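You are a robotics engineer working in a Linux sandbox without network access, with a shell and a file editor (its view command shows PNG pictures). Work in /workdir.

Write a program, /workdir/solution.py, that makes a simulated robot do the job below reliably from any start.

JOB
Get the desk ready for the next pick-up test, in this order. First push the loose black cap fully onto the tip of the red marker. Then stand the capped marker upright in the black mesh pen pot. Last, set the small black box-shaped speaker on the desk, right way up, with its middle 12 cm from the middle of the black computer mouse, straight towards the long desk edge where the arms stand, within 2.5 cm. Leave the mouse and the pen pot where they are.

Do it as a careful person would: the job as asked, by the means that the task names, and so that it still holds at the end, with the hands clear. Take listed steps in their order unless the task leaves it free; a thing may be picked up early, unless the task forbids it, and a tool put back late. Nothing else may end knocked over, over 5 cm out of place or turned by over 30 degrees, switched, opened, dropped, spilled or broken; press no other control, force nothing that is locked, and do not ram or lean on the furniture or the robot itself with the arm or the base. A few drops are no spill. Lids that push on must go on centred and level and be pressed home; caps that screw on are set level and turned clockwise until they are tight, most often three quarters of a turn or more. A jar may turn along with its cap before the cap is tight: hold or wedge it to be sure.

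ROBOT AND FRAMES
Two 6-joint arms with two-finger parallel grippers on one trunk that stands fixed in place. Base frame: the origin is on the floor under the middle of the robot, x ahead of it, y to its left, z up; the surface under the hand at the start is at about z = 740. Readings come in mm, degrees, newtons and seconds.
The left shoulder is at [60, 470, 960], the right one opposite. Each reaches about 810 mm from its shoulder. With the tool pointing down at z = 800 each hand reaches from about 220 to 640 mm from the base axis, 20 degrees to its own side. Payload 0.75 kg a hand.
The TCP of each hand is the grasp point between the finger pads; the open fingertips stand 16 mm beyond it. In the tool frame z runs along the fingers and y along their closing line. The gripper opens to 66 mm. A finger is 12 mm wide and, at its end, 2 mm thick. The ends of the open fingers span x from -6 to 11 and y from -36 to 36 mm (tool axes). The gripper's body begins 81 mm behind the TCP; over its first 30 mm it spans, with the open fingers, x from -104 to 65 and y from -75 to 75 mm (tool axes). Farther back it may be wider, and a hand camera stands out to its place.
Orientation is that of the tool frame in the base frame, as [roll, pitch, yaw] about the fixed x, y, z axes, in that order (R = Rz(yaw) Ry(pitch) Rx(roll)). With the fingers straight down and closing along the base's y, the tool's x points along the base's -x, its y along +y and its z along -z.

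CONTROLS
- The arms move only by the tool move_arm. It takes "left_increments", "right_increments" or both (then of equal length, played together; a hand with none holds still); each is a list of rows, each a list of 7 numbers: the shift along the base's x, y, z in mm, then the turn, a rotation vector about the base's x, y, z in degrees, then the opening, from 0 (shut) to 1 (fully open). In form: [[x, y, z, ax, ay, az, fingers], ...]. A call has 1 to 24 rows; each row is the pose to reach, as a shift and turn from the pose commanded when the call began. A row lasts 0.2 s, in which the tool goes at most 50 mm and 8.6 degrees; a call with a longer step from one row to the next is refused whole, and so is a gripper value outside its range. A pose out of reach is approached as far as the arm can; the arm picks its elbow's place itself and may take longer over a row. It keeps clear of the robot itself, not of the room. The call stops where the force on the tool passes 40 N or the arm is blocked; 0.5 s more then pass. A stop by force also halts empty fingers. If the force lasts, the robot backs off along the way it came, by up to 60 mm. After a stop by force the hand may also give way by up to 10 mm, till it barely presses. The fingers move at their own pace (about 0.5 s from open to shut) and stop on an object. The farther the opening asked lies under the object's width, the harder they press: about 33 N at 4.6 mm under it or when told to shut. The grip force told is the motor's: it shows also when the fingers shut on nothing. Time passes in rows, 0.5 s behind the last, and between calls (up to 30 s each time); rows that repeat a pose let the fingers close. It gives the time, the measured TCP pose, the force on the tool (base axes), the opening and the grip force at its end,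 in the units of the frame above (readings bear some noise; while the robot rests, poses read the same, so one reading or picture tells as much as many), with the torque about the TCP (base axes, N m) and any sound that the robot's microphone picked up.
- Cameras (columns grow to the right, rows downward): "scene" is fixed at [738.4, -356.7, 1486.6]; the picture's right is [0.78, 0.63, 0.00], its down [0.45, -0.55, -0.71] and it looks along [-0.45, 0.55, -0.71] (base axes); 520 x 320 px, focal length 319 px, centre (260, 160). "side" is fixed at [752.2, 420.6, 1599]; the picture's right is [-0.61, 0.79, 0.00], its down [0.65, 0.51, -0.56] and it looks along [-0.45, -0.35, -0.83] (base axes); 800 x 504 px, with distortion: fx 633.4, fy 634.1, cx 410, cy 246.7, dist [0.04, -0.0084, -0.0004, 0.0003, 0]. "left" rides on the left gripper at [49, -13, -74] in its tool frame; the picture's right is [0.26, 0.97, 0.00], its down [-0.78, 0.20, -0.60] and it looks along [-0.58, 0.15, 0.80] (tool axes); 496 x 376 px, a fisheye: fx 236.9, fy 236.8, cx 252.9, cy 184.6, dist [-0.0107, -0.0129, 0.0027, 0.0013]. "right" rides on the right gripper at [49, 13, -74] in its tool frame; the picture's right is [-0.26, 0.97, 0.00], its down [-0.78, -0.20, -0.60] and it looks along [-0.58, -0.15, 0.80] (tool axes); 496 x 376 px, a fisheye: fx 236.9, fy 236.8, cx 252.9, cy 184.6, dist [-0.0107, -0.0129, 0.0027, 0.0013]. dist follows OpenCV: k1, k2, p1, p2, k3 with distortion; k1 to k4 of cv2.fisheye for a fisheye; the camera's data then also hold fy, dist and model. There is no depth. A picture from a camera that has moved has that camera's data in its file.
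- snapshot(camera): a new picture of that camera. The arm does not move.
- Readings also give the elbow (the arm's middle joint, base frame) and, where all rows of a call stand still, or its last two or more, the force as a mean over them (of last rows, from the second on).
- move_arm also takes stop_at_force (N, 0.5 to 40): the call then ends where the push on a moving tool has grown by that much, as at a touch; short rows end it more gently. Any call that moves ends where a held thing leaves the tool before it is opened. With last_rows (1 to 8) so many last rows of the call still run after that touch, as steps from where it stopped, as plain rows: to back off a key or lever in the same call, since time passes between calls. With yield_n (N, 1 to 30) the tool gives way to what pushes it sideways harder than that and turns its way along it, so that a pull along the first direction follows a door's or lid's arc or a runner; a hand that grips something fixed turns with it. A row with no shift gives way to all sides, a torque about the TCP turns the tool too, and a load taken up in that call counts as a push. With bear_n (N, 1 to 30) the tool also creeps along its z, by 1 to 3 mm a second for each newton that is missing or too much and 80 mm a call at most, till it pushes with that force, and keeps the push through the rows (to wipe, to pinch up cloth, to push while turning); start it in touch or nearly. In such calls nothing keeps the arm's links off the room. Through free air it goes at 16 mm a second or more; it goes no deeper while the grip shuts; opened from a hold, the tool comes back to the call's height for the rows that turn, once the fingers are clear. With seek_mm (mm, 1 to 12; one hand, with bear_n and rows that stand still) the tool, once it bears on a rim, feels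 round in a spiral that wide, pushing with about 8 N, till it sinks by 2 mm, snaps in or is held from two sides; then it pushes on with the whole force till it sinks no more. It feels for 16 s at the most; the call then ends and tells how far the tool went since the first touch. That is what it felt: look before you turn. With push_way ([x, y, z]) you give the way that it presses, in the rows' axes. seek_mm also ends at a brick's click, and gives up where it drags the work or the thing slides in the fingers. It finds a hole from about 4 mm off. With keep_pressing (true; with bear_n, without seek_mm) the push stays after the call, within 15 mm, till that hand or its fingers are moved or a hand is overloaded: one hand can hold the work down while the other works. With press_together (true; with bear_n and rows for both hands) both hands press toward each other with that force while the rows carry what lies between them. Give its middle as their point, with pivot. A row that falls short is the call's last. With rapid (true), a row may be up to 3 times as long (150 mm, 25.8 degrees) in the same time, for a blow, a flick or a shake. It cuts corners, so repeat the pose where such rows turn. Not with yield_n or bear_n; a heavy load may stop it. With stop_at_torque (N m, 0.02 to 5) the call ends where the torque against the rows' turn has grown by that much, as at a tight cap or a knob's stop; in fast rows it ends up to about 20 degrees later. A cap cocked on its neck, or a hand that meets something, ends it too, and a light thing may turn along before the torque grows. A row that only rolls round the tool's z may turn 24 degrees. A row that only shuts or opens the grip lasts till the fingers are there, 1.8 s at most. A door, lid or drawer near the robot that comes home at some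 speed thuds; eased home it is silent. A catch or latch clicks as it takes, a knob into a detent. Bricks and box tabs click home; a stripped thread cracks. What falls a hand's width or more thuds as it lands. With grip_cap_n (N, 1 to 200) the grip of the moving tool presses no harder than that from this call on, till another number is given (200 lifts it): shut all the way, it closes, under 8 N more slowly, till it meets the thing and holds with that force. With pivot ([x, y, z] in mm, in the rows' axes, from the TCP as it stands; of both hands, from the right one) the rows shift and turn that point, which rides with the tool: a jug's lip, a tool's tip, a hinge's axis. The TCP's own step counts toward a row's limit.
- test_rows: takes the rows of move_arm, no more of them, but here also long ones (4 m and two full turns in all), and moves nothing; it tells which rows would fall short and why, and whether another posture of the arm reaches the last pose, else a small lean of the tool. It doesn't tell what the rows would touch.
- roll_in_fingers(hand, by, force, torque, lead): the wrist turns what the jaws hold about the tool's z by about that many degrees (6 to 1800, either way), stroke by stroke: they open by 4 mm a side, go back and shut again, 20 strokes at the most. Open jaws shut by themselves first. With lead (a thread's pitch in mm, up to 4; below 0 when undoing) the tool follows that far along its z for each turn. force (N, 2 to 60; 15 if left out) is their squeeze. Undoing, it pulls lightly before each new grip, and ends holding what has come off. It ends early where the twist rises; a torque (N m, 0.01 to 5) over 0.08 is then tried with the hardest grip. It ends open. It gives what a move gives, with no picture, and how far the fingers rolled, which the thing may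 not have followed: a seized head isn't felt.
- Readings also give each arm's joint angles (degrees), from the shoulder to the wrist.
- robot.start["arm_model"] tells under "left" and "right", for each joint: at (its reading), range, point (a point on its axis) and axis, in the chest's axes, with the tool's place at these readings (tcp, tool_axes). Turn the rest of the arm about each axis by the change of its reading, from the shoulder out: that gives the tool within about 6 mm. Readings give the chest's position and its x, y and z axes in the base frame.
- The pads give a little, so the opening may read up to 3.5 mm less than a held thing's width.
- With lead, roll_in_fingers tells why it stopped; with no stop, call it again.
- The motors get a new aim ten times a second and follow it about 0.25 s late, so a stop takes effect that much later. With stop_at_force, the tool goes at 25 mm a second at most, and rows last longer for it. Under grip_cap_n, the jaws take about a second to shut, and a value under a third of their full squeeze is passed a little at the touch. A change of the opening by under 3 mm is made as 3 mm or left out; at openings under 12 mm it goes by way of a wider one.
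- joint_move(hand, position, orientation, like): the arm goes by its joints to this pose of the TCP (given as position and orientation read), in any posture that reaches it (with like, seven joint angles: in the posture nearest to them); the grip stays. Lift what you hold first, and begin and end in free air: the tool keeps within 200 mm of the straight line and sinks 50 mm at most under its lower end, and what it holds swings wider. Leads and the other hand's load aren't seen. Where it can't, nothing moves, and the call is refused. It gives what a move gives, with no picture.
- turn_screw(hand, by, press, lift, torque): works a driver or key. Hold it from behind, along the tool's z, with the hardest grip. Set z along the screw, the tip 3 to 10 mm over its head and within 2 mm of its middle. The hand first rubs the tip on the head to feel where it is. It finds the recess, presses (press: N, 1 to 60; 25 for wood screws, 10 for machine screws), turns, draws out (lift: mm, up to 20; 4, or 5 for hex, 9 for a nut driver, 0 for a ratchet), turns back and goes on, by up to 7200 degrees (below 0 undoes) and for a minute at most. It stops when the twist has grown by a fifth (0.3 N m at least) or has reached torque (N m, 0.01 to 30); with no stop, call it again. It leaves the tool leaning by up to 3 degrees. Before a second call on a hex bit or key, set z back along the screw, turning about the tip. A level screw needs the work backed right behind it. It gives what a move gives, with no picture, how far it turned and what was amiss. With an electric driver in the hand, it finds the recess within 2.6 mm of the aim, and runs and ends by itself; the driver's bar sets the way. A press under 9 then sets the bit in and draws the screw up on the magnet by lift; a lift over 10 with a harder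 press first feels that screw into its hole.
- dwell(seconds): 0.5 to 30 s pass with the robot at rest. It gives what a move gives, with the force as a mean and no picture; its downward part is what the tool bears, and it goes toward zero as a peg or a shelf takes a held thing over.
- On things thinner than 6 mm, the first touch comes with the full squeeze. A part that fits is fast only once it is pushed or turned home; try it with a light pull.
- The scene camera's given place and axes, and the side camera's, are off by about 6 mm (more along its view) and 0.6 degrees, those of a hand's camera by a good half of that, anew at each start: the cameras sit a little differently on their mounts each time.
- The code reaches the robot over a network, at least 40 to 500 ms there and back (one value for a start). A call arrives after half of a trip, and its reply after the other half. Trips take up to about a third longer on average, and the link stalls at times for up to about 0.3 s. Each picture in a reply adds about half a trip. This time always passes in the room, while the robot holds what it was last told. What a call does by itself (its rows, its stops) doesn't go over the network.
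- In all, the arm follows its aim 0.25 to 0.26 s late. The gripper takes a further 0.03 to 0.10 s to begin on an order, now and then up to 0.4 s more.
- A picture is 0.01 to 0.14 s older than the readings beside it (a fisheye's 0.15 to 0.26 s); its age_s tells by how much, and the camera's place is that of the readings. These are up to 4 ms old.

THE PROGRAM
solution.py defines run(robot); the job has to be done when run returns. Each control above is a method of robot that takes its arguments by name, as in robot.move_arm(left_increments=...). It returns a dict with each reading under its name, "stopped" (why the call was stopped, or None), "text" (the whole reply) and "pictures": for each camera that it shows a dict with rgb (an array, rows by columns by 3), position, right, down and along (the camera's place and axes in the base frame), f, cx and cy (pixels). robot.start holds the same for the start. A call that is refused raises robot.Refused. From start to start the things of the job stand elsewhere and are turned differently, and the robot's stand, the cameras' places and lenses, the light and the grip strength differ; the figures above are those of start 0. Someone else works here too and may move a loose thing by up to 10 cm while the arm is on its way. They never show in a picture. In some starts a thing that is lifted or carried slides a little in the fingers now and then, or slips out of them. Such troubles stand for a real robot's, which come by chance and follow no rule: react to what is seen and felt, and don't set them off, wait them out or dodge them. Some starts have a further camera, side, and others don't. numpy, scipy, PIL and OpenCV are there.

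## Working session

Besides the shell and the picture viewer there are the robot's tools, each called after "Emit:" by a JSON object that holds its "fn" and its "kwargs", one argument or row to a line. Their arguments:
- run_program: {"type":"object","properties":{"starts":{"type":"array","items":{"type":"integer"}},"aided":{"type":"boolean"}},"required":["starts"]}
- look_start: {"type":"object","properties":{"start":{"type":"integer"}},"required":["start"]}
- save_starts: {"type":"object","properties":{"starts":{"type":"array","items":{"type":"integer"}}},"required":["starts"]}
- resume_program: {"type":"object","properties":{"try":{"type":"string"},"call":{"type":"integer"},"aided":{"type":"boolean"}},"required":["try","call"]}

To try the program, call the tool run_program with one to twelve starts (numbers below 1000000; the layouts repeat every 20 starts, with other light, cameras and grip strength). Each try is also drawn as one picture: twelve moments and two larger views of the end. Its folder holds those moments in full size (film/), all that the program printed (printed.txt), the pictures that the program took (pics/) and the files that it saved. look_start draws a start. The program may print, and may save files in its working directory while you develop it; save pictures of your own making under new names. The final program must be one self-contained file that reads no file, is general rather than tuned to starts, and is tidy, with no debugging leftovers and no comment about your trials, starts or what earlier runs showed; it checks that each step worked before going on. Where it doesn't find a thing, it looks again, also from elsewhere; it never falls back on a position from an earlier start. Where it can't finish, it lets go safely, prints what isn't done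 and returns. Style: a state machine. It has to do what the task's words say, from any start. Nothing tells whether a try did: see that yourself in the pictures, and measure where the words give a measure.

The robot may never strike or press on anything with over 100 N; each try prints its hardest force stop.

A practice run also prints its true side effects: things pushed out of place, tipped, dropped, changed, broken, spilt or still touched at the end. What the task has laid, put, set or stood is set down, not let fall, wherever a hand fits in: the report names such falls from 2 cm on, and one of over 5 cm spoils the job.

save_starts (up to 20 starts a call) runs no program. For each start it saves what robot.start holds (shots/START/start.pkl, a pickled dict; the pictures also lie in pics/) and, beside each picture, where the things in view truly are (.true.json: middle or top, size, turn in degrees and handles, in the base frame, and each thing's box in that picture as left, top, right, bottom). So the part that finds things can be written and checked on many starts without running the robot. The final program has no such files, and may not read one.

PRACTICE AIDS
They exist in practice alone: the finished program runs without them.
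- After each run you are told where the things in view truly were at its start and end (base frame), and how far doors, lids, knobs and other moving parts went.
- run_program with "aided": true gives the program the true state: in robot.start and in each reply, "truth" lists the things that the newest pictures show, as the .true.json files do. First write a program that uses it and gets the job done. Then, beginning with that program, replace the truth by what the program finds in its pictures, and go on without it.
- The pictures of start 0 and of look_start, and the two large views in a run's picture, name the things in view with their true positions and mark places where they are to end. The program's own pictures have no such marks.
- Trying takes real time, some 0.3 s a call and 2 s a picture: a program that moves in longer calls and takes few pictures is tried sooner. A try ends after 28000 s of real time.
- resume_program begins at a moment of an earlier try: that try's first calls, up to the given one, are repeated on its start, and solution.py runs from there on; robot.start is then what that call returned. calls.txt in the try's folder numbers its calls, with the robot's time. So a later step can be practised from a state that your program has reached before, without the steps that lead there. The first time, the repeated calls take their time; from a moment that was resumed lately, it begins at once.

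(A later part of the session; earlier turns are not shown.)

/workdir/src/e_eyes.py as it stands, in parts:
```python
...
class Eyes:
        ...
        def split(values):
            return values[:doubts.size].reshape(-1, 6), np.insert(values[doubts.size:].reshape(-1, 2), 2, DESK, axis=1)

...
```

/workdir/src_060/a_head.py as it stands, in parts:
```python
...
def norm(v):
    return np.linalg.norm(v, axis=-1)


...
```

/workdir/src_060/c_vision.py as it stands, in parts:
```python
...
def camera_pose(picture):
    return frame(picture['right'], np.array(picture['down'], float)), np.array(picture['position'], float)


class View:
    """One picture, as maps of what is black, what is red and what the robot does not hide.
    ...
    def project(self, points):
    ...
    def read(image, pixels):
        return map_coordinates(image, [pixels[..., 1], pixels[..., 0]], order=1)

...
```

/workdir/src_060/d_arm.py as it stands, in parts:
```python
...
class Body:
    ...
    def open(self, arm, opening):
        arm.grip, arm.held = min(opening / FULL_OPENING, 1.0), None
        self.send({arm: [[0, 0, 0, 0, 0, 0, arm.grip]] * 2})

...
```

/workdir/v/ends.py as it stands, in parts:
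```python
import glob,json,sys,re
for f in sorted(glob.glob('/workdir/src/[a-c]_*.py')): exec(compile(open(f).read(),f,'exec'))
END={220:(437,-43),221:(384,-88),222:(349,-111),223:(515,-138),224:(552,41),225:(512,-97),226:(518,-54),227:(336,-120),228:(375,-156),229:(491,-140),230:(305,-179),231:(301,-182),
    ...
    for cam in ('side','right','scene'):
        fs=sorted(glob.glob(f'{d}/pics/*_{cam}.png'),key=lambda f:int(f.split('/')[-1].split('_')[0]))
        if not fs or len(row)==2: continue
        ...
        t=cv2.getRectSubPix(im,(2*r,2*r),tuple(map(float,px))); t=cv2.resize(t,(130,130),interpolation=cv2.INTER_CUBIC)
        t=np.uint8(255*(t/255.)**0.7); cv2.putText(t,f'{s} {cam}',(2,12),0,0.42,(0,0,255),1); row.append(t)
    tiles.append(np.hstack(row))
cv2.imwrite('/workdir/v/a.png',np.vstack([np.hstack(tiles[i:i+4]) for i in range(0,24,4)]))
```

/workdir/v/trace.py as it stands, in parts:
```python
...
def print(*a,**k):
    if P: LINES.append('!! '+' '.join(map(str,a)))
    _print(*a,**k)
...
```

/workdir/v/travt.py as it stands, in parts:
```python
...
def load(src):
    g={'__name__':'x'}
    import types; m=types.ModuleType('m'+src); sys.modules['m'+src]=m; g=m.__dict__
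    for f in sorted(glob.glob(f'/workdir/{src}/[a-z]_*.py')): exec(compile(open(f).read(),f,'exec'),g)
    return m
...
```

```bash
cd /workdir && cat > v/ends2.py <<'E'
import glob,json,sys,re
for f in sorted(glob.glob('/workdir/src/[a-c]_*.py')): exec(compile(open(f).read(),f,'exec'))
RUN=sys.argv[1]; END=eval(sys.argv[2])
tiles=[]
for s,xy in END.items():
    d=glob.glob(f'/workdir/runs/{RUN}_start{s}')[0]; row=[]
    for cam in ('side','right','left','scene'):
        fs=sorted(glob.glob(f'{d}/pics/*_{cam}.png'),key=lambda f:int(f.split('/')[-1].split('_')[0]))
        if not fs or len(row)==2: continue
        p=json.load(open(fs[-1][:-4]+'.json')); im=cv2.imread(fs[-1]); p['rgb']=im[...,::-1]
        v=View(p,*camera_pose(p)); c=np.array([*xy,750.]); px=v.project(c); r=int(v.focal[0]*62/norm(c-v.eye))
        t=cv2.getRectSubPix(im,(2*r,2*r),tuple(map(float,px))); t=cv2.resize(t,(170,170),interpolation=cv2.INTER_CUBIC)
        t=np.uint8(255*(t/255.)**0.7); cv2.putText(t,f'{s} {cam}',(2,12),0,0.42,(0,0,255),1); row.append(t)
    tiles.append(np.hstack(row))
while len(tiles)%3: tiles.append(tiles[0]*0)
cv2.imwrite('/workdir/v/a.png',np.vstack([np.hstack(tiles[i:i+3]) for i in range(0,len(tiles),3)]))
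E
python3 v/ends2.py 060 "{400:(436,-44),401:(388,-83),402:(344,-107),403:(521,-140),404:(552,44),405:(511,-109),406:(522,-57),407:(333,-116),408:(377,-153),409:(492,-138),410:(309,-189),411:(299,-181)}"; ls runs/060_start404 runs/060_start404/film; cat runs/060_start404/calls.txt | cut -c1-160 | head -120
```

```text
runs/060_start404:
calls.txt
film
film.png
pics
printed.txt
solution.py

runs/060_start404/film:
00_0s.png
01_49s.png
02_90s.png
03_140s.png
04_177s.png
05_228s.png
06_290s.png
07_370s.png
08_423s.png
09_473s.png
10_527s.png
11_550s.png
1 14.1 s move_arm
2 17.2 s move_arm
3 17.5 s snapshot
4 17.8 s snapshot
5 18.2 s snapshot
6 18.7 s snapshot
7 32.7 s move_arm
8 34.3 s move_arm
9 34.5 s snapshot
10 34.9 s snapshot
11 35.2 s snapshot
12 35.6 s snapshot
13 47.1 s move_arm
14 48.8 s move_arm
15 49.0 s snapshot
16 49.4 s snapshot
17 49.8 s snapshot
18 50.1 s snapshot
19 58.5 s move_arm
20 59.6 s move_arm
21 61.4 s move_arm
22 63.1 s move_arm
23 64.2 s move_arm
24 65.4 s move_arm
25 66.5 s move_arm
26 67.6 s move_arm
27 69.0 s move_arm
28 70.1 s move_arm
29 72.6 s move_arm
30 73.8 s move_arm
31 75.9 s move_arm
32 77.4 s move_arm
33 77.8 s snapshot
34 78.2 s snapshot
35 78.5 s snapshot
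36 78.9 s snapshot
37 90.0 s move_arm
38 92.2 s move_arm
39 92.4 s snapshot
40 92.8 s snapshot
41 93.1 s snapshot
42 93.5 s snapshot
43 99.3 s snapshot
44 102.9 s move_arm
45 104.7 s move_arm
46 107.2 s move_arm
47 108.9 s move_arm
48 110.7 s move_arm
49 112.4 s move_arm
50 115.2 s move_arm
51 116.9 s move_arm
52 118.7 s move_arm
53 120.7 s move_arm
54 120.9 s snapshot
55 121.3 s snapshot
56 121.6 s snapshot
57 122.0 s snapshot
58 133.1 s move_arm
59 138.7 s move_arm
60 140.4 s move_arm
61 140.6 s snapshot
62 141.0 s snapshot
63 141.3 s snapshot
64 141.7 s snapshot
65 150.8 s move_arm
66 151.1 s snapshot
67 151.4 s snapshot
68 151.8 s snapshot
69 152.1 s snapshot
70 162.9 s snapshot
71 163.2 s snapshot
72 163.6 s snapshot
73 164.0 s snapshot
74 177.1 s move_arm
75 177.3 s snapshot
76 177.6 s snapshot
77 178.0 s snapshot
78 178.4 s snapshot
79 189.4 s move_arm
80 189.6 s snapshot
81 190.0 s snapshot
82 190.3 s snapshot
83 190.7 s snapshot
84 199.1 s move_arm
85 199.4 s snapshot
86 199.7 s snapshot
87 200.1 s snapshot
88 200.4 s snapshot
89 208.5 s move_arm
90 209.7 s move_arm
91 211.0 s move_arm
92 212.2 s move_arm
93 213.5 s move_arm
94 214.7 s move_arm
95 216.8 s move_arm
96 218.3 s move_arm
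97 218.6 s snapshot
98 218.9 s snapshot
99 219.3 s snapshot
100 219.7 s snapshot
101 227.8 s move_arm
102 228.0 s snapshot
103 228.4 s snapshot
104 228.8 s snapshot
105 229.1 s snapshot
106 239.6 s move_arm
107 239.8 s snapshot
108 240.2 s snapshot
109 240.5 s snapshot
110 240.9 s snapshot
111 247.7 s move_arm
112 247.9 s snapshot
113 248.2 s snapshot
114 248.6 s snapshot
115 249.0 s snapshot
116 255.1 s move_arm
117 256.2 s move_arm
118 258.7 s move_arm
119 259.9 s move_arm
120 262.0 s move_arm
```

View /workdir/v/a.png

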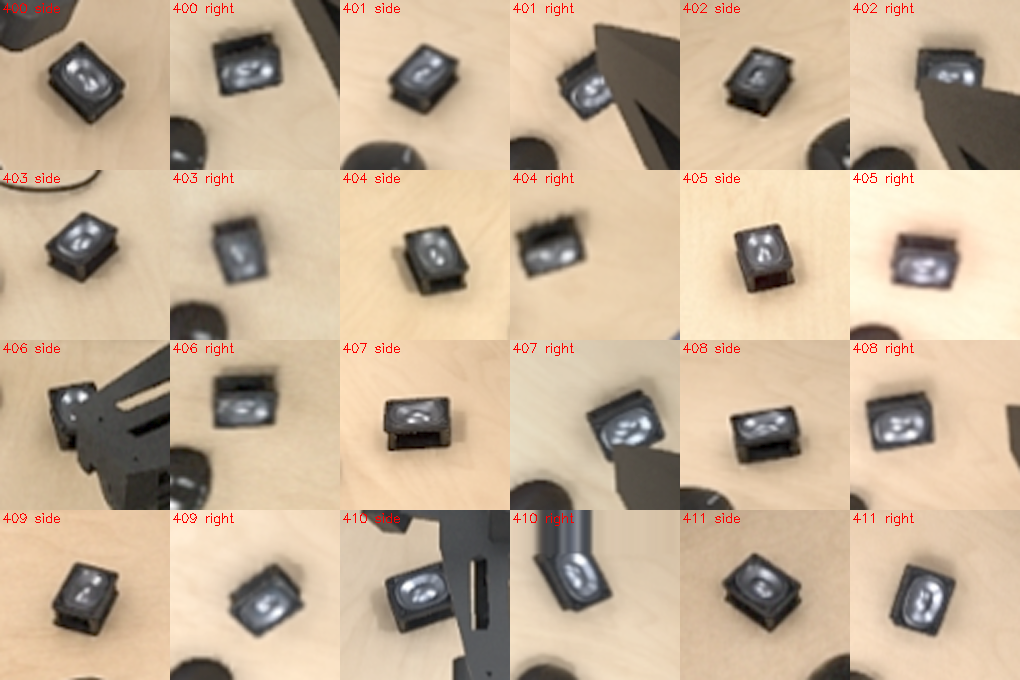

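View /workdir/runs/060_start404/film.png

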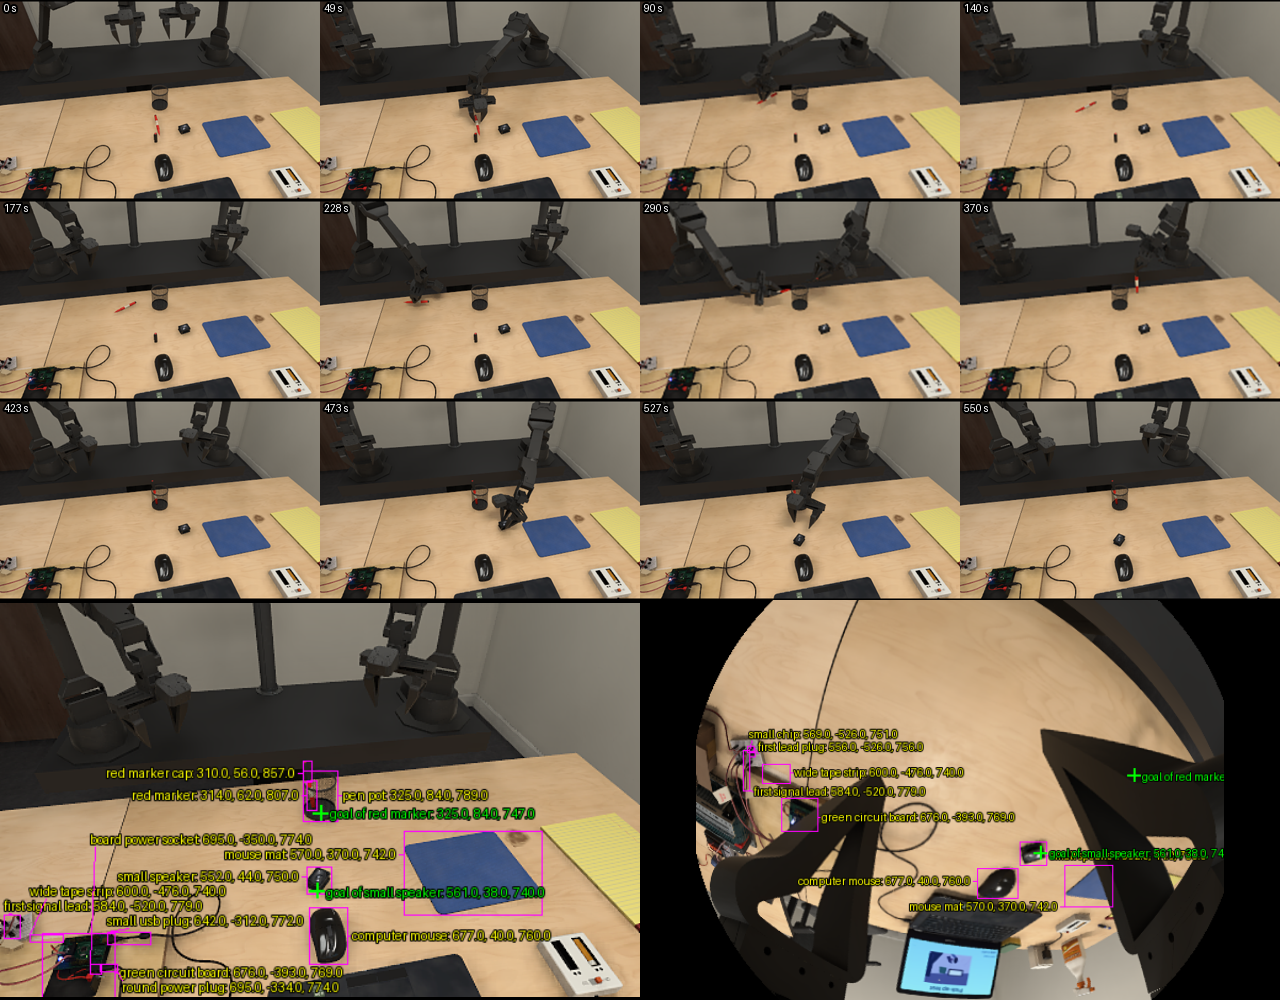

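```bash
cd /workdir && grep -n "def pass_on" -A75 solution.py; sed -n '120,400p' runs/060_start404/calls.txt | grep -v snapshot | tr '\n' ';' | cut -c1-3500
```

```text
1629:    def pass_on(self):
1630-        """Set a thing on bare desk, where it can be taken with a better grip."""
1631-        arm, takers = self.relay
1632-        self.put_aside(arm, takers)
1633-        self.relay = None
1634-        return self.survey
1635-
1636-    def cap_marker(self):
1637-        body, holder, capper = self.body, self.holder('marker'), self.holder('cap')
1638-        for arm, patience in ((capper, 3), (holder, 4)):
1639-            self.eyes.check_hold(arm)
1640-            hopeless = self.troubles['cap_marker'] >= patience * self.picks.count(arm.held.shape.name)
1641-            if hopeless or not arm.held.fit_for_capping():
1642-                self.relay = arm, [arm]
1643-                return self.choose
1644-        holding, _, capping, waiting = plan_meeting(holder, capper, self.others(), self.eyes, self.random)
1645-        if not np.isfinite(holding.cost):
1646-            raise Trouble('the hands cannot meet')
1647-        self.travel(capper, waiting.position, waiting.axes)
1648-        self.travel(holder, holding.position, holding.axes)
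1649-        self.glance()
1650-        body.settle(holder, holding.position, holding.axes, within=4)
1651-        self.join = Join(body, self.eyes, holder, capper)
1652-        body.reach(capper, capping.position, capping.axes, within=4)
1653-        self.join.slide_on(self.random)
1654-        self.join.press()
1655-        capper.held = with_cap_on(Held(CAP, *self.join.in_fingers(1, self.join.values)))
1656-        self.capped, self.join = True, None
1657-        body.open(holder, 40)
1658-        body.glide(holder, holder.position - 55 * holder.axes[:, 2], holder.axes)
1659-        self.eyes.check_hold(capper)
1660-        return self.choose
1661-
1662-    def stand_marker(self):
1663-        body, arm = self.body, self.holder('marker')
1664-        self.withdraw(body.other(arm))
1665-        pose = self.standing(arm, arm.held)
1666-        if not np.isfinite(pose.cost):
1667-            self.relay = arm, [body.other(arm)]
1668-            return self.choose
1669-        outward, failures = unit(pose.axes[:, 2] * [1, 1, 0]), self.troubles['stand_marker']
1670-        behind = 125 * Z - 120 * outward + 40 * (-1) ** failures * np.cross(Z, outward)
1671-        nod = max(np.degrees(np.arccos(-pose.axes[2, 2])) - 35, 0)     # brings the pot into the hand camera's view
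1672-        self.travel(arm, pose.position + behind, pose.axes @ about(Y, nod))
1673-        self.eyes.check_hold(arm)
1674-        pot = self.look_closely(arm, 'pot', 9, needed=failures < 3)
1675-        pose = self.feasible(self.standing(arm, arm.held, pose.axes), 'pot')
1676-        foot = pose.position + pose.axes @ (arm.held.origin - MARKER_LENGTH * arm.held.axes[:, 0])
1677-        for height in (118, 50):
1678-            body.reach(arm, pose.position + np.append(pot.xy - foot[:2], height), arm.as_read(pose.axes), within=3)
1679-        self.look_closely(arm, 'pot', 6, needed=False)
1680-        pose = self.feasible(self.standing(arm, arm.held, pose.axes), 'pot')
1681-        body.reach(arm, pose.position + 14 * Z, arm.as_read(pose.axes), within=3)
1682-        self.let_go(arm, pose, 40)
1683-        self.stood = True
1684-        return self.survey
1685-
1686-    def place_speaker(self):
1687-        arm = self.holder('speaker')
1688-        pose = self.delivery(arm, arm.held)
1689-        if not np.isfinite(pose.cost):
1690-            self.relay = arm, [self.body.other(arm)]
1691-            return self.choose
1692-        self.deliveries += 1
1693-        self.set_down(arm, pose)
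1694-        return self.survey
1695-
1696-    def recover(self):
1697-        """Get the hands into free air."""
1698-        for arm in self.arms:
1699-            self.rise(arm)
1700-        return self.survey
1701-
1702-    def give_up(self):
1703-        """Set down what the hands hold, as low as can be, and take them away."""
1704-        for arm in self.arms:
120 262.0 s move_arm;121 264.7 s move_arm;128 275.1 s move_arm;133 286.6 s move_arm;134 290.0 s move_arm;139 296.9 s move_arm;140 297.9 s move_arm;142 299.7 s move_arm;143 300.9 s move_arm;144 301.8 s move_arm;147 304.2 s move_arm;148 305.3 s move_arm;149 306.2 s move_arm;152 308.6 s move_arm;153 309.8 s move_arm;154 310.7 s move_arm;157 313.1 s move_arm;158 314.0 s move_arm;161 316.4 s move_arm;162 317.3 s move_arm;165 321.1 s move_arm;166 322.6 s move_arm;167 324.3 s move_arm;168 326.1 s move_arm;169 327.8 s move_arm;170 329.5 s move_arm;171 330.4 s move_arm;174 333.2 s move_arm;175 334.7 s move_arm;181 346.7 s move_arm;182 349.2 s move_arm;187 361.5 s move_arm;188 367.1 s move_arm;189 370.0 s move_arm;195 380.1 s move_arm;196 381.6 s move_arm;201 390.5 s move_arm;202 391.6 s move_arm;203 392.7 s move_arm;204 393.9 s move_arm;205 395.0 s move_arm;206 396.1 s move_arm;207 397.3 s move_arm;208 399.4 s move_arm;209 401.2 s move_arm;214 412.4 s move_arm;219 422.5 s move_arm;224 433.5 s move_arm;229 444.6 s move_arm;234 453.6 s move_arm;239 462.2 s move_arm;240 463.5 s move_arm;241 464.7 s move_arm;242 465.8 s move_arm;243 466.9 s move_arm;244 468.1 s move_arm;245 469.3 s move_arm;246 471.5 s move_arm;247 473.0 s move_arm;252 483.4 s move_arm;253 486.2 s move_arm;259 493.1 s move_arm;260 494.2 s move_arm;261 495.3 s move_arm;262 497.0 s move_arm;263 498.8 s move_arm;264 501.3 s move_arm;265 503.9 s move_arm;266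 506.4 s move_arm;267 508.9 s move_arm;268 511.5 s move_arm;269 513.2 s move_arm;270 515.4 s move_arm;271 516.9 s move_arm;273 518.9 s move_arm;274 520.0 s move_arm;275 521.2 s move_arm;277 523.0 s move_arm;278 527.1 s move_arm;283 537.6 s move_arm;284 540.4 s move_arm;289 548.4 s move_arm;
```

```bash
cd /workdir && grep -n "def put_aside" -A62 solution.py; grep -n "def set_down" -A60 solution.py; grep -n "def let_go" -A50 solution.py; ls runs/060_start404/pics | head -60
```

```text
1871:    def put_aside(self, arm, takers=None):
1872-        """Set what a hand holds on bare desk."""
1873-        if arm.held:
1874-            self.withdraw(self.body.other(arm))
1875-            pose = self.relaying(arm, arm.held, takers or [arm])
1876-            if not np.isfinite(pose.cost):
1877-                pose = self.relaying(arm, arm.held.as_taken or arm.held, self.arms)
1878-            self.set_down(arm, self.feasible(pose, 'bare desk'))
1879-
1880-    def set_down(self, arm, pose):
1881-        """Carry a thing to where it would lie in a pose of the tool, however it sits in the fingers by then."""
1882-        shape = pose.held.shape
1883-        axes, origin = pose.axes @ pose.held.axes, pose.position + pose.axes @ pose.held.origin
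1884-        self.travel(arm, pose.position + 30 * Z, arm.as_read(pose.axes))
1885-        self.glance()
1886-        self.eyes.check_hold(arm)
1887-        pose = self.feasible(plan_levelling(arm, axes, origin, self.others()), 'desk')
1888-        self.body.reach(arm, pose.position + 16 * Z, arm.as_read(pose.axes), within=2, step=12)
1889-        self.let_go(arm, pose, GRIPS[shape].opening)
1890-        rest = axes @ shape.axes.T
1891-        heading = np.degrees(np.arctan2(rest[1, 0], rest[0, 0]))
1892-        self.things[shape.name] = Thing(shape, origin - rest @ shape.origin, heading)
1893-
1894-    def let_go(self, arm, pose, opening):
1895-        """Lower a held thing till it is borne, open the fingers and draw the hand back."""
1896-        body, axes = self.body, arm.as_read(pose.axes)
1897-        position = np.append(pose.position[:2], body.touch_down(arm, pose.position, axes))
1898-        body.glide(arm, position, axes, free=False)
1899-        if pose.held.shape.name == 'speaker':
1900-            self.work_loose(arm, position, axes)
1901-        body.open(arm, opening)
1902-        body.glide(arm, arm.position - 55 * arm.axes[:, 2] + 5 * Z, arm.axes, step=15)
1903-
1904-    def work_loose(self, arm, position, axes):
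1905-        """Part the fingers a little, and rock the speaker on the desk for as long as its frame hangs on one."""
1906-        body, held, across = self.body, arm.held, axes[:, 1]
1907-        foot, along = position + axes @ held.origin, np.cross(across, Z)
1908-        rocks = turn([22 * across, -12 * along, 20 * Z, -22 * across, 12 * along, -20 * Z, 12 * across, -12 * across])
1909-        positions, tools = foot + apply(rocks, position - foot), rocks @ axes
1910-        body.open(arm, arm.opening + 13)
1911-        joints = arm.solve(positions, tools)
1912-        free = np.isfinite(arm.strain(joints)) & (gap_to_room(arm.spheres(joints), self.others()) > -2)
1913-        for rocked, tool in [*zip(positions[free], tools[free]), (position, axes)] * 3:
1914-            for rise in (16, 33):
1915-                body.reach(arm, position + rise * Z, axes, within=3, step=8)
1916-                if not self.eyes.left_behind(arm, held, arm.position[2] - position[2]):
1917-                    break
1918-            else:
1919-                return
1920-            for stage in ((position - 3 * Z, axes), (rocked - 10 * Z, tool), (position, axes)):
1921-                body.glide(arm, *stage, step=8, free=False)
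1922-        body.shut(arm)
1923-        arm.held, self.relay = held, (arm, self.arms)
1924-        raise Trouble('the speaker does not come off the finger here')
1925-
1926-    def rise(self, arm):
1927-        """Lift a hand till it and its load are clear of the other's, of the desk and of the things on it."""
1928-        join, self.join = self.join, None
1929-        if join:
1930-            join.draw_apart()
1931-        centres, radii = arm.spheres()
1932-        for lift in range(0, 150, 10):
1933-            spheres = centres + lift * Z, radii
1880:    def set_down(self, arm, pose):
1881-        """Carry a thing to where it would lie in a pose of the tool, however it sits in the fingers by then."""
1882-        shape = pose.held.shape
1883-        axes, origin = pose.axes @ pose.held.axes, pose.position + pose.axes @ pose.held.origin
1884-        self.travel(arm, pose.position + 30 * Z, arm.as_read(pose.axes))
1885-        self.glance()
1886-        self.eyes.check_hold(arm)
1887-        pose = self.feasible(plan_levelling(arm, axes, origin, self.others()), 'desk')
1888-        self.body.reach(arm, pose.position + 16 * Z, arm.as_read(pose.axes), within=2, step=12)
1889-        self.let_go(arm, pose, GRIPS[shape].opening)
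1890-        rest = axes @ shape.axes.T
1891-        heading = np.degrees(np.arctan2(rest[1, 0], rest[0, 0]))
1892-        self.things[shape.name] = Thing(shape, origin - rest @ shape.origin, heading)
1893-
1894-    def let_go(self, arm, pose, opening):
1895-        """Lower a held thing till it is borne, open the fingers and draw the hand back."""
1896-        body, axes = self.body, arm.as_read(pose.axes)
1897-        position = np.append(pose.position[:2], body.touch_down(arm, pose.position, axes))
1898-        body.glide(arm, position, axes, free=False)
1899-        if pose.held.shape.name == 'speaker':
1900-            self.work_loose(arm, position, axes)
1901-        body.open(arm, opening)
1902-        body.glide(arm, arm.position - 55 * arm.axes[:, 2] + 5 * Z, arm.axes, step=15)
1903-
1904-    def work_loose(self, arm, position, axes):
1905-        """Part the fingers a little, and rock the speaker on the desk for as long as its frame hangs on one."""
1906-        body, held, across = self.body, arm.held, axes[:, 1]
1907-        foot, along = position + axes @ held.origin, np.cross(across, Z)
1908-        rocks = turn([22 * across, -12 * along, 20 * Z, -22 * across, 12 * along, -20 * Z, 12 * across, -12 * across])
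1909-        positions, tools = foot + apply(rocks, position - foot), rocks @ axes
1910-        body.open(arm, arm.opening + 13)
1911-        joints = arm.solve(positions, tools)
1912-        free = np.isfinite(arm.strain(joints)) & (gap_to_room(arm.spheres(joints), self.others()) > -2)
1913-        for rocked, tool in [*zip(positions[free], tools[free]), (position, axes)] * 3:
1914-            for rise in (16, 33):
1915-                body.reach(arm, position + rise * Z, axes, within=3, step=8)
1916-                if not self.eyes.left_behind(arm, held, arm.position[2] - position[2]):
1917-                    break
1918-            else:
1919-                return
1920-            for stage in ((position - 3 * Z, axes), (rocked - 10 * Z, tool), (position, axes)):
1921-                body.glide(arm, *stage, step=8, free=False)
1922-        body.shut(arm)
1923-        arm.held, self.relay = held, (arm, self.arms)
1924-        raise Trouble('the speaker does not come off the finger here')
1925-
1926-    def rise(self, arm):
1927-        """Lift a hand till it and its load are clear of the other's, of the desk and of the things on it."""
1928-        join, self.join = self.join, None
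1929-        if join:
1930-            join.draw_apart()
1931-        centres, radii = arm.spheres()
1932-        for lift in range(0, 150, 10):
1933-            spheres = centres + lift * Z, radii
1934-            if min(gap_to_room(spheres, self.others()), (spheres[0][:, 2] - radii).min() - DESK) > 20:
1935-                break
1936-        if lift:
1937-            self.body.glide(arm, arm.position + lift * Z, arm.axes, step=15)
1938-
1939-    def withdraw(self, arm, lookout=(480, 330)):
1940-        """Take a hand out of the other's way: up to a lookout, or with its load low over bare desk."""
1894:    def let_go(self, arm, pose, opening):
1895-        """Lower a held thing till it is borne, open the fingers and draw the hand back."""
1896-        body, axes = self.body, arm.as_read(pose.axes)
1897-        position = np.append(pose.position[:2], body.touch_down(arm, pose.position, axes))
1898-        body.glide(arm, position, axes, free=False)
1899-        if pose.held.shape.name == 'speaker':
1900-            self.work_loose(arm, position, axes)
1901-        body.open(arm, opening)
1902-        body.glide(arm, arm.position - 55 * arm.axes[:, 2] + 5 * Z, arm.axes, step=15)
1903-
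1904-    def work_loose(self, arm, position, axes):
1905-        """Part the fingers a little, and rock the speaker on the desk for as long as its frame hangs on one."""
1906-        body, held, across = self.body, arm.held, axes[:, 1]
1907-        foot, along = position + axes @ held.origin, np.cross(across, Z)
1908-        rocks = turn([22 * across, -12 * along, 20 * Z, -22 * across, 12 * along, -20 * Z, 12 * across, -12 * across])
1909-        positions, tools = foot + apply(rocks, position - foot), rocks @ axes
1910-        body.open(arm, arm.opening + 13)
1911-        joints = arm.solve(positions, tools)
1912-        free = np.isfinite(arm.strain(joints)) & (gap_to_room(arm.spheres(joints), self.others()) > -2)
1913-        for rocked, tool in [*zip(positions[free], tools[free]), (position, axes)] * 3:
1914-            for rise in (16, 33):
1915-                body.reach(arm, position + rise * Z, axes, within=3, step=8)
1916-                if not self.eyes.left_behind(arm, held, arm.position[2] - position[2]):
1917-                    break
1918-            else:
1919-                return
1920-            for stage in ((position - 3 * Z, axes), (rocked - 10 * Z, tool), (position, axes)):
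1921-                body.glide(arm, *stage, step=8, free=False)
1922-        body.shut(arm)
1923-        arm.held, self.relay = held, (arm, self.arms)
1924-        raise Trouble('the speaker does not come off the finger here')
1925-
1926-    def rise(self, arm):
1927-        """Lift a hand till it and its load are clear of the other's, of the desk and of the things on it."""
1928-        join, self.join = self.join, None
1929-        if join:
1930-            join.draw_apart()
1931-        centres, radii = arm.spheres()
1932-        for lift in range(0, 150, 10):
1933-            spheres = centres + lift * Z, radii
1934-            if min(gap_to_room(spheres, self.others()), (spheres[0][:, 2] - radii).min() - DESK) > 20:
1935-                break
1936-        if lift:
1937-            self.body.glide(arm, arm.position + lift * Z, arm.axes, step=15)
1938-
1939-    def withdraw(self, arm, lookout=(480, 330)):
1940-        """Take a hand out of the other's way: up to a lookout, or with its load low over bare desk."""
1941-        pose = plan_waiting(arm, lookout[0] - 190, self.others(), self.eyes) if arm.held else Pose()
1942-        position, axes = (pose.position + 25 * Z, pose.axes) if np.isfinite(pose.cost) else arm.lookout(*lookout)
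1943-        if norm(position - arm.position) > 30:
1944-            arm.grip = 0 if arm.held else 1
000_left.json
000_left.png
000_right.json
000_right.png
000_scene.json
000_scene.png
000_side.json
000_side.png
004_scene.json
004_scene.png
005_side.json
005_side.png
006_left.json
006_left.png
007_right.json
007_right.png
011_scene.json
011_scene.png
012_side.json
012_side.png
013_left.json
013_left.png
014_right.json
014_right.png
018_scene.json
018_scene.png
019_side.json
019_side.png
020_left.json
020_left.png
021_right.json
021_right.png
040_scene.json
040_scene.png
041_side.json
041_side.png
042_left.json
042_left.png
043_right.json
043_right.png
047_scene.json
047_scene.png
048_side.json
048_side.png
049_left.json
049_left.png
050_right.json
050_right.png
051_left.json
051_left.png
066_scene.json
066_scene.png
067_side.json
067_side.png
068_left.json
068_left.png
069_right.json
069_right.png
075_scene.json
075_scene.png
```

View /workdir/runs/060_start404/film/02_90s.png

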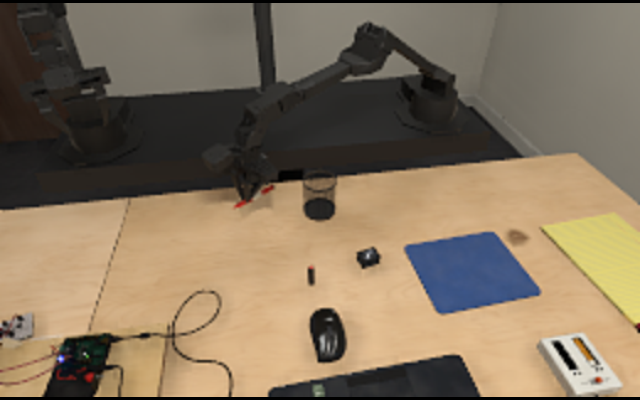

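```bash
cd /workdir && grep -n "def touch_down" -A42 solution.py; grep -n "def reach" -A32 solution.py; grep -n "def glide" -A40 solution.py; cat v/trace.py | head -70
```

```text
838:    def touch_down(self, arm, position, axes):
839-        """Lower the tool lightly past a pose till the desk bears it; gives the height at which it does.
840-
841-        Well above the pose, only a large lag or force counts as a touch: a small one may be the joints' friction.
842-        """
843-        for depth in np.arange(position[2] - arm.position[2] + 5, 19, 4):
844-            before = arm.position[2]
845-            self.glide(arm, position - depth * Z, axes, step=6, free=False)
846-            above, stalled = arm.position[2] - position[2], before - arm.position[2] < 1.5 or depth > 9
847-            felt = above < 9 and (arm.force[2] > 6.5 or depth > 5)
848-            lag = np.clip(6 - depth / 2, 3, 6) if felt else 14
849-            if stalled and (above + depth > lag or arm.force[2] > self.FIRM_PUSH):
850-                return arm.position[2]
851-        raise Trouble(f'the {arm.name} hand has not met the desk')
852-
853-    def rest(self):
854-        """Let the joints stop creeping, and read them anew."""
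855-        self.send({arm: [[0, 0, 0, 0, 0, 0, arm.grip]] for arm in self.arms})
856-
857-    def open(self, arm, opening):
858-        arm.grip, arm.held = min(opening / FULL_OPENING, 1.0), None
859-        self.send({arm: [[0, 0, 0, 0, 0, 0, arm.grip]] * 2})
860-
861-    def shut(self, arm):
862-        arm.grip = 0.0
863-        self.send({arm: np.zeros((6, 7))})
864-
865-
866-# ---------------------------------------------------------------- looking
867-
868-class Eyes:
869-    """Finds things with all cameras, and keeps a map of where the desk is bare."""
870-    CELL = 10
871-    CELLS = grid(np.arange(150, 900, CELL), np.arange(-700, 800, CELL), [DESK]).reshape(75, 150, 3)
872-
873-    def __init__(self, body):
874-        self.body = body
875-        self.hands = {arm.name: arm for arm in body.arms}
876-        self.cameras = [name for name in ('scene', 'side', 'left', 'right') if name in body.robot.start['pictures']]
877-        self.errors = {name: np.zeros(6) for name in self.cameras if name not in self.hands}
878-        self.bare = np.zeros(self.CELLS.shape[:2], bool)
879-        self.free = np.zeros(self.bare.shape)
880-        self.views, self.found, self.light = {}, {}, None       # of the last survey
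814:    def reach(self, arm, position, axes, within=1.3, step=25, lever=np.zeros(3)):
815-        self.glide(arm, position, axes, step)
816-        self.settle(arm, position, axes, within, lever)
817-
818-    def travel(self, arm, position, axes, things, room_at):
819-        """Go by the joints to a pose, clear of the things; over bare desk a load is kept low, in case it slips."""
820-        other = self.other(arm).spheres()
821-        best = None
822-        for path in arm.paths(arm.solve(position, axes)):
823-            spheres = arm.spheres(np.vstack([arm.joints, path]), max(arm.opening, arm.grip * FULL_OPENING))
824-            floor = DESK - bool(arm.held) * np.clip(room_at(spheres[0]) - 10, 0, 14)
825-            gaps = np.min([gap_to_room(spheres, things), gap_between(spheres, other),
826-                           (spheres[0][..., 2] - spheres[1] - floor).min(-1)], axis=0)
827-            steps = np.arange(len(gaps))
828-            needed = np.minimum(35, np.minimum(gaps[0] + 3 * steps, gaps[-1] + 3 * steps[::-1]) - 4)
829-            spare = (gaps - needed).min()
830-            if best is None or spare > best[0]:
831-                best = spare, path
832-            if spare >= 0:
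833-                break
834-        if best[0] < -22:
835-            raise Trouble(f'there is no free way for the {arm.name} hand')
836-        self.follow(arm, best[1])
837-
838-    def touch_down(self, arm, position, axes):
839-        """Lower the tool lightly past a pose till the desk bears it; gives the height at which it does.
840-
841-        Well above the pose, only a large lag or force counts as a touch: a small one may be the joints' friction.
842-        """
843-        for depth in np.arange(position[2] - arm.position[2] + 5, 19, 4):
844-            before = arm.position[2]
845-            self.glide(arm, position - depth * Z, axes, step=6, free=False)
846-            above, stalled = arm.position[2] - position[2], before - arm.position[2] < 1.5 or depth > 9
785:    def glide(self, arm, position, axes, step=25, free=True):
786-        """Move the tool in a straight line."""
787-        twist = turn_vector(axes @ arm.axes.T)
788-        count = int(max(norm(position - arm.position) / step, norm(twist) / 6)) + 1
789-        parts = np.linspace(0, 1, count + 1)[1:, None]
790-        path = arm.solve(arm.position + parts * (position - arm.position), turn(parts * twist) @ arm.axes)
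791-        if abs(np.diff(np.vstack([arm.joints, path]), axis=0)).max() > 60:
792-            raise Trouble(f'the {arm.name} wrist cannot follow a straight move')
793-        self.follow(arm, path, free)
794-
795-    def settle(self, arm, position, axes, within, lever=np.zeros(3)):
796-        """Correct what is left, at a point of the tool, with the joints of least friction if they will do."""
797-        weights = np.array([1, 1, 1, 0.8, 0.8, 0.8])
798-        for leeway in (0, 0, 0, 1, 2.5, 3.5, 4.5, 5.5):
799-            point = arm.position + arm.axes @ lever
800-            error = np.append(position + axes @ lever - point, turn_vector(axes @ arm.axes.T))
801-            if max(norm(error[:3]), norm(error[3:])) < within + leeway:
802-                return
803-            slopes = arm.jacobian(point)
804-            for used in ([0, 3, 4, 5], [0, 2, 3, 4, 5], [0, 1, 2, 3, 4, 5]):
805-                step = np.zeros(6)
806-                step[used] = np.linalg.lstsq(slopes[:, used] * weights[:, None], error * weights, rcond=None)[0]
807-                rest = error - slopes @ step
808-                if norm(rest[:3]) < 0.6 * within and norm(rest[3:]) < 0.7:
809-                    break
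810-            if norm(error[:3]) > 30 or abs(step).max() > 15:
811-                raise Trouble(f'the {arm.name} hand does not get to its place')
812-            self.follow(arm, [arm.joints + step])
813-
814-    def reach(self, arm, position, axes, within=1.3, step=25, lever=np.zeros(3)):
815-        self.glide(arm, position, axes, step)
816-        self.settle(arm, position, axes, within, lever)
817-
818-    def travel(self, arm, position, axes, things, room_at):
819-        """Go by the joints to a pose, clear of the things; over bare desk a load is kept low, in case it slips."""
820-        other = self.other(arm).spheres()
821-        best = None
822-        for path in arm.paths(arm.solve(position, axes)):
823-            spheres = arm.spheres(np.vstack([arm.joints, path]), max(arm.opening, arm.grip * FULL_OPENING))
824-            floor = DESK - bool(arm.held) * np.clip(room_at(spheres[0]) - 10, 0, 14)
825-            gaps = np.min([gap_to_room(spheres, things), gap_between(spheres, other),


# ================= dev harness
import pickle, time, traceback
np.set_printoptions(precision=1, suppress=True, linewidth=200)
TN={'marker':'red marker','cap':'red marker cap','mouse':'computer mouse','speaker':'small speaker','pot':'pen pot'}
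def pack(r):
    r=dict(r)
    if r.get('pictures'): r['pictures']={k:{**p,'rgb':None} for k,p in r['pictures'].items()}
    r.pop('text',0)
    return r
class Proxy:
    def __init__(s,r): s.r=r; s.start={**r.start,'pictures':{k:p for k,p in r.start['pictures'].items() if not(NOSIDE and k=='side')}}; s.Refused=r.Refused; s.log=[('start',{},pack(s.start))]; s.T={}; s.last=r.start; s.note(r.start)
    def note(s,r):
        for t in r.get('truth') or []: s.T[t['name']]=t
    def call(s,n,k):
        r=getattr(s.r,n)(**k); s.log.append((n,k,pack(r))); s.note(r)
        if n!='snapshot':
            s.last=r
            if r.get('heard'): say('   heard',r['heard'])
            if r.get('stopped'): say('   STOPPED',r['stopped'])
        return r
    def move_arm(s,**k): return s.call('move_arm',k)
    def snapshot(s,**k): return s.call('snapshot',k)
P=None
LINES=[]
def say(*a):
    line=f'[{len(P.log)-1} {P.last["t"]:.0f}s] '+' '.join(map(str,a)); LINES.append(line)
    if VERBOSE and not QUIET: _print(line)
_print=print; VERBOSE=False
def print(*a,**k):
    if P: LINES.append('!! '+' '.join(map(str,a)))
    _print(*a,**k)
def vs(th):
    t=P.T.get(TN[th.shape.name]); s=f'{th.shape.name[:3]} {th.base[:2].round()} h{th.heading:.0f} s{th.score:.2f}'
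    return s+(f' e{(th.xy-t["centre"][:2]).round()}' if t else '')
def hook(cls,name,after=None,before=None):
    f=getattr(cls,name)
    def g(self,*a,**k):
        if before: before(self,*a,**k)
        r=f(self,*a,**k)
        if after: after(self,r,*a,**k)
        return r
    g.__name__=name; setattr(cls,name,g)
def rel():
    m,c=P.T.get('red marker'),P.T.get('red marker cap')
    return f'true d {norm(np.array(m["centre"])-c["centre"])-88:.0f}' if m and c else ''
for n in 'survey turn_speaker pass_on cap_marker stand_marker place_speaker recover give_up'.split(): hook(Job,n,before=lambda s,n=n:say('==',n))
hook(Job,'take',before=lambda s,r:say('== take',r.name,r.arm.name,f'{r.cost:.1f}',r.grips.pitches,[t.name for t in r.takers or []]))
def vs2(th):
    t=P.T.get(TN[th.shape.name]); return f'{th.shape.name[:3]} {th.score:.2f} e{norm(th.xy-t["centre"][:2]):.0f}' if t else vs(th)
hook(Eyes,'survey',lambda s,r,*a:say('   seen',' | '.join((vs if len(P.log)<2 else vs2)(t) for t in r.values())))
hook(Eyes,'close_look',lambda s,r,*a,**k:say('   close',vs(r)+f' z{r.base[2]-DESK:.0f} skew {r.skew}' if r else None))
hook(Eyes,'in_fingers',lambda s,r,a,h,g:say('   in_fingers',[(round(float(x),2),v) for x,v in r]))
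def sname(s): return [k for k,v in globals().items() if v is s and k.isupper()][0]
def _facing(s,r,t):
    T=P.T.get(TN[t.shape.name],{})
    if r.shape is not SPEAKER or T.get('tilt'): say('   facing',sname(r.shape),round(r.heading),'true',T.get('yaw'),T.get('tilt'))
hook(Eyes,'facing',_facing)
hook(Eyes,'red_in',lambda s,r,*a:say('   red_in',r))
hook(Body,'touch_down',lambda s,r,a,p,x:say(f'   touch {r-p[2]:.1f}',P.last[a.name+'_wrist_force']))
hook(Body,'shut',lambda s,r,a,*f:say('   shut',a.name,a.opening,P.last[a.name+'_grip_force']))
hook(Join,'look',lambda s,r,*a,**k:say('   look',' '.join(f'{x:.2f}' for x in r),'off',s.offset(),f't{norm(s.tilt()):.1f}',rel(),'dp',s.values[10:13],'sk',s.values[13:]))
hook(Join,'squeeze',lambda s,r,j,f:say('   squeeze',f,np.array(s.offset()),[round(float(norm(np.array(P.last[a.name+'_wrist_force']))),0) for a in s.hands]))
hook(Join,'stroke',lambda s,r,g,*a:say('   stroke',g[-1],s.offset(),P.last[s.hands[1].name+'_wrist_force']))
import glob
class End(BaseException): pass
class Replay:
    replay=1
    class Refused(Exception): pass
```

```bash
cd /workdir && grep -n "def follow" -A48 solution.py; cat > probe.py <<'E'
def run(robot):
    s=robot.start
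    print({k:s[k] for k in ('t','left_position','left_orientation','left_wrist_force','left_opening','left_joint angles','stopped') if k in s})
E
cp probe.py solution.py
```

```text
771:    def follow(self, arm, path, free=True):
772-        """Take the joints along a path; in free air, learn from where they end how the arm sags."""
773-        start, slacks = arm.joints, [arm.slack]
774-        path = np.vstack([*arm.eased(path), path[-1]])
775-        for step in np.diff(np.vstack([start, path]), axis=0):
776-            slacks.append(np.where(abs(step) > 0.02, np.sign(step) * arm.SLACK, slacks[-1]))
777-        self.command({arm: path + arm.sag + slacks[1:]})
778-        lag = arm.command - arm.joints
779-        arm.slack = np.where(abs(arm.joints - start) > 0.12, slacks[-1], np.clip(lag - arm.sag, -arm.SLACK, arm.SLACK))
780-        if free and arm.force[2] > self.FIRM_PUSH:
781-            raise Trouble(f'something is under the {arm.name} hand')
782-        if free:
783-            arm.sag = lag - arm.slack
784-
785-    def glide(self, arm, position, axes, step=25, free=True):
786-        """Move the tool in a straight line."""
787-        twist = turn_vector(axes @ arm.axes.T)
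788-        count = int(max(norm(position - arm.position) / step, norm(twist) / 6)) + 1
789-        parts = np.linspace(0, 1, count + 1)[1:, None]
790-        path = arm.solve(arm.position + parts * (position - arm.position), turn(parts * twist) @ arm.axes)
791-        if abs(np.diff(np.vstack([arm.joints, path]), axis=0)).max() > 60:
792-            raise Trouble(f'the {arm.name} wrist cannot follow a straight move')
793-        self.follow(arm, path, free)
794-
795-    def settle(self, arm, position, axes, within, lever=np.zeros(3)):
796-        """Correct what is left, at a point of the tool, with the joints of least friction if they will do."""
797-        weights = np.array([1, 1, 1, 0.8, 0.8, 0.8])
798-        for leeway in (0, 0, 0, 1, 2.5, 3.5, 4.5, 5.5):
799-            point = arm.position + arm.axes @ lever
800-            error = np.append(position + axes @ lever - point, turn_vector(axes @ arm.axes.T))
801-            if max(norm(error[:3]), norm(error[3:])) < within + leeway:
802-                return
803-            slopes = arm.jacobian(point)
804-            for used in ([0, 3, 4, 5], [0, 2, 3, 4, 5], [0, 1, 2, 3, 4, 5]):
805-                step = np.zeros(6)
806-                step[used] = np.linalg.lstsq(slopes[:, used] * weights[:, None], error * weights, rcond=None)[0]
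807-                rest = error - slopes @ step
808-                if norm(rest[:3]) < 0.6 * within and norm(rest[3:]) < 0.7:
809-                    break
810-            if norm(error[:3]) > 30 or abs(step).max() > 15:
811-                raise Trouble(f'the {arm.name} hand does not get to its place')
812-            self.follow(arm, [arm.joints + step])
813-
814-    def reach(self, arm, position, axes, within=1.3, step=25, lever=np.zeros(3)):
815-        self.glide(arm, position, axes, step)
816-        self.settle(arm, position, axes, within, lever)
817-
818-    def travel(self, arm, position, axes, things, room_at):
819-        """Go by the joints to a pose, clear of the things; over bare desk a load is kept low, in case it slips."""
```

Emit:
{"fn": "resume_program", "kwargs": {
  "try": "060_start404",
  "call": 50
}}

```text
start 404: the program ran to its end; ended at 115 s after 0 calls; force stops 0; side effects: red marker is still touched; picture: runs/061_start404/film.png
truly, at the start (base frame, mm): red marker middle [463.0, 50.0, 746.0], turned -90.0 degrees; pen pot middle [325.0, 84.0, 789.0], turned 171.0 degrees; small speaker middle [510.0, 162.0, 750.0], turned 103.0 degrees; desk top [645.0, -300.0, 740.0], turned -90.0 degrees; computer mouse middle [677.0, 40.0, 760.0], turned -89.0 degrees; red marker cap middle [550.0, 30.0, 765.0], turned -90.0 degrees
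truly, at the end (base frame, mm): red marker middle [318.0, -89.0, 746.0], turned -149.0 degrees; pen pot middle [325.0, 84.0, 789.0], turned 171.0 degrees; small speaker middle [510.0, 162.0, 750.0], turned 103.0 degrees; desk top [645.0, -300.0, 740.0], turned -90.0 degrees; computer mouse middle [677.0, 40.0, 760.0], turned -89.0 degrees; red marker cap middle [550.0, 30.0, 765.0], turned -90.0 degrees; small usb plug middle [642.0, -312.0, 772.0], turned -2.0 degrees; usb cable middle [715.0, -185.0, 747.0]; first signal lead middle [584.0, -520.0, 779.0]; menu mouse button middle [707.0, 29.0, 762.0], turned to -0.0 degrees (shut 0.0, open 2.0); second signal lead middle [585.0, -553.0, 789.0]; scroll wheel middle [708.0, 42.0, 761.0], turned to -0.0 degrees (shut 0.0, open 360.0); main mouse button middle [704.0, 54.0, 763.0], turned to -0.0 degrees (shut 0.0, open 2.0); wide tape strip middle [600.0, -476.0, 740.0], turned -90.0 degrees; wired breadboard middle [576.0, -545.0, 744.0], turned -70.0 degrees; plain tape flag middle [628.0, -502.0, 781.0], turned -107.0 degrees
truly, parts that move: front carton flap turns from 180 (shut) to 0 (open) degrees: 25 at the start, 25 to 25 on the way, 25 at the end; main mouse button turns from 0 (shut) to 2 (open) degrees: -0 at the start, -0 to -0 on the way, -0 at the end; scroll wheel turns from 0 (shut) to 360 (open) degrees: -0 at the start, -0 to -0 on the way, -0 at the end; menu mouse button turns from 0 (shut) to 2 (open) degrees: -0 at the start, -0 to -0 on the way, -0 at the end; back arrow key slides from 0 (shut) to 2 (open) mm: -0 at the start, -0 to -0 on the way, -0 at the end; second alt key slides from 0 (shut) to 2 (open) mm: -0 at the start, -0 to -0 on the way, -0 at the end; space key slides from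 0 (shut) to 2 (open) mm: -0 at the start, -0 to -0 on the way, -0 at the end; second ctrl key slides from 0 (shut) to 2 (open) mm: -0 at the start, -0 to -0 on the way, -0 at the end
{'t': 115.2, 'left_position': [331.0, -109.4, 760.6], 'left_orientation': [-179.2, 13.7, 120.1], 'left_wrist_force': [-4.9, 11.0, 6.3], 'left_opening': 10.4, 'left_joint angles': [65.1, 67.3, 0.0, 35.4, -0.5, 63.7, 5.2], 'stopped': None}
```

Emit:
{"fn": "resume_program", "kwargs": {
  "try": "060_start404",
  "call": 53
}}

```text
start 404: the program ran to its end; ended at 121 s after 0 calls; force stops 1, the hardest at 40 N; side effects: none; picture: runs/062_start404/film.png
truly, at the start (base frame, mm): red marker middle [463.0, 50.0, 746.0], turned -90.0 degrees; pen pot middle [325.0, 84.0, 789.0], turned 171.0 degrees; small speaker middle [510.0, 162.0, 750.0], turned 103.0 degrees; desk top [645.0, -300.0, 740.0], turned -90.0 degrees; computer mouse middle [677.0, 40.0, 760.0], turned -89.0 degrees; red marker cap middle [550.0, 30.0, 765.0], turned -90.0 degrees
truly, at the end (base frame, mm): red marker middle [318.0, -89.0, 746.0], turned -151.0 degrees; pen pot middle [325.0, 84.0, 789.0], turned 171.0 degrees; small speaker middle [510.0, 162.0, 750.0], turned 103.0 degrees; desk top [645.0, -300.0, 740.0], turned -90.0 degrees; computer mouse middle [677.0, 40.0, 760.0], turned -89.0 degrees; red marker cap middle [550.0, 30.0, 765.0], turned -90.0 degrees; small usb plug middle [642.0, -312.0, 772.0], turned -2.0 degrees; usb cable middle [715.0, -185.0, 747.0]; first signal lead middle [584.0, -520.0, 779.0]; menu mouse button middle [707.0, 29.0, 762.0], turned to -0.0 degrees (shut 0.0, open 2.0); scroll wheel middle [708.0, 42.0, 761.0], turned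 to -0.0 degrees (shut 0.0, open 360.0); main mouse button middle [704.0, 54.0, 763.0], turned to -0.0 degrees (shut 0.0, open 2.0); wide tape strip middle [600.0, -476.0, 740.0], turned -90.0 degrees; wired breadboard middle [576.0, -545.0, 744.0], turned -70.0 degrees; plain tape flag middle [628.0, -502.0, 781.0], turned -107.0 degrees; round power plug middle [695.0, -334.0, 774.0], turned -2.0 degrees
truly, parts that move: menu mouse button turns from 0 (shut) to 2 (open) degrees: -0 at the start, -0 to -0 on the way, -0 at the end; scroll wheel turns from 0 (shut) to 360 (open) degrees: -0 at the start, -0 to -0 on the way, -0 at the end; main mouse button turns from 0 (shut) to 2 (open) degrees: -0 at the start, -0 to -0 on the way, -0 at the end
{'t': 120.7, 'left_position': [332.4, -109.9, 786.5], 'left_orientation': [-179.3, 14.4, 120.1], 'left_wrist_force': [-8.5, 19.5, 2.2], 'left_opening': 30.4, 'left_joint angles': [65.0, 64.4, 0.0, 36.3, -0.7, 64.9, 5.2], 'stopped': 'stopped in row 7 (left hand): the force on the tool passed its limit at 40 N (the readings are from after the stop); the commanded pose is now the measured one'}
```

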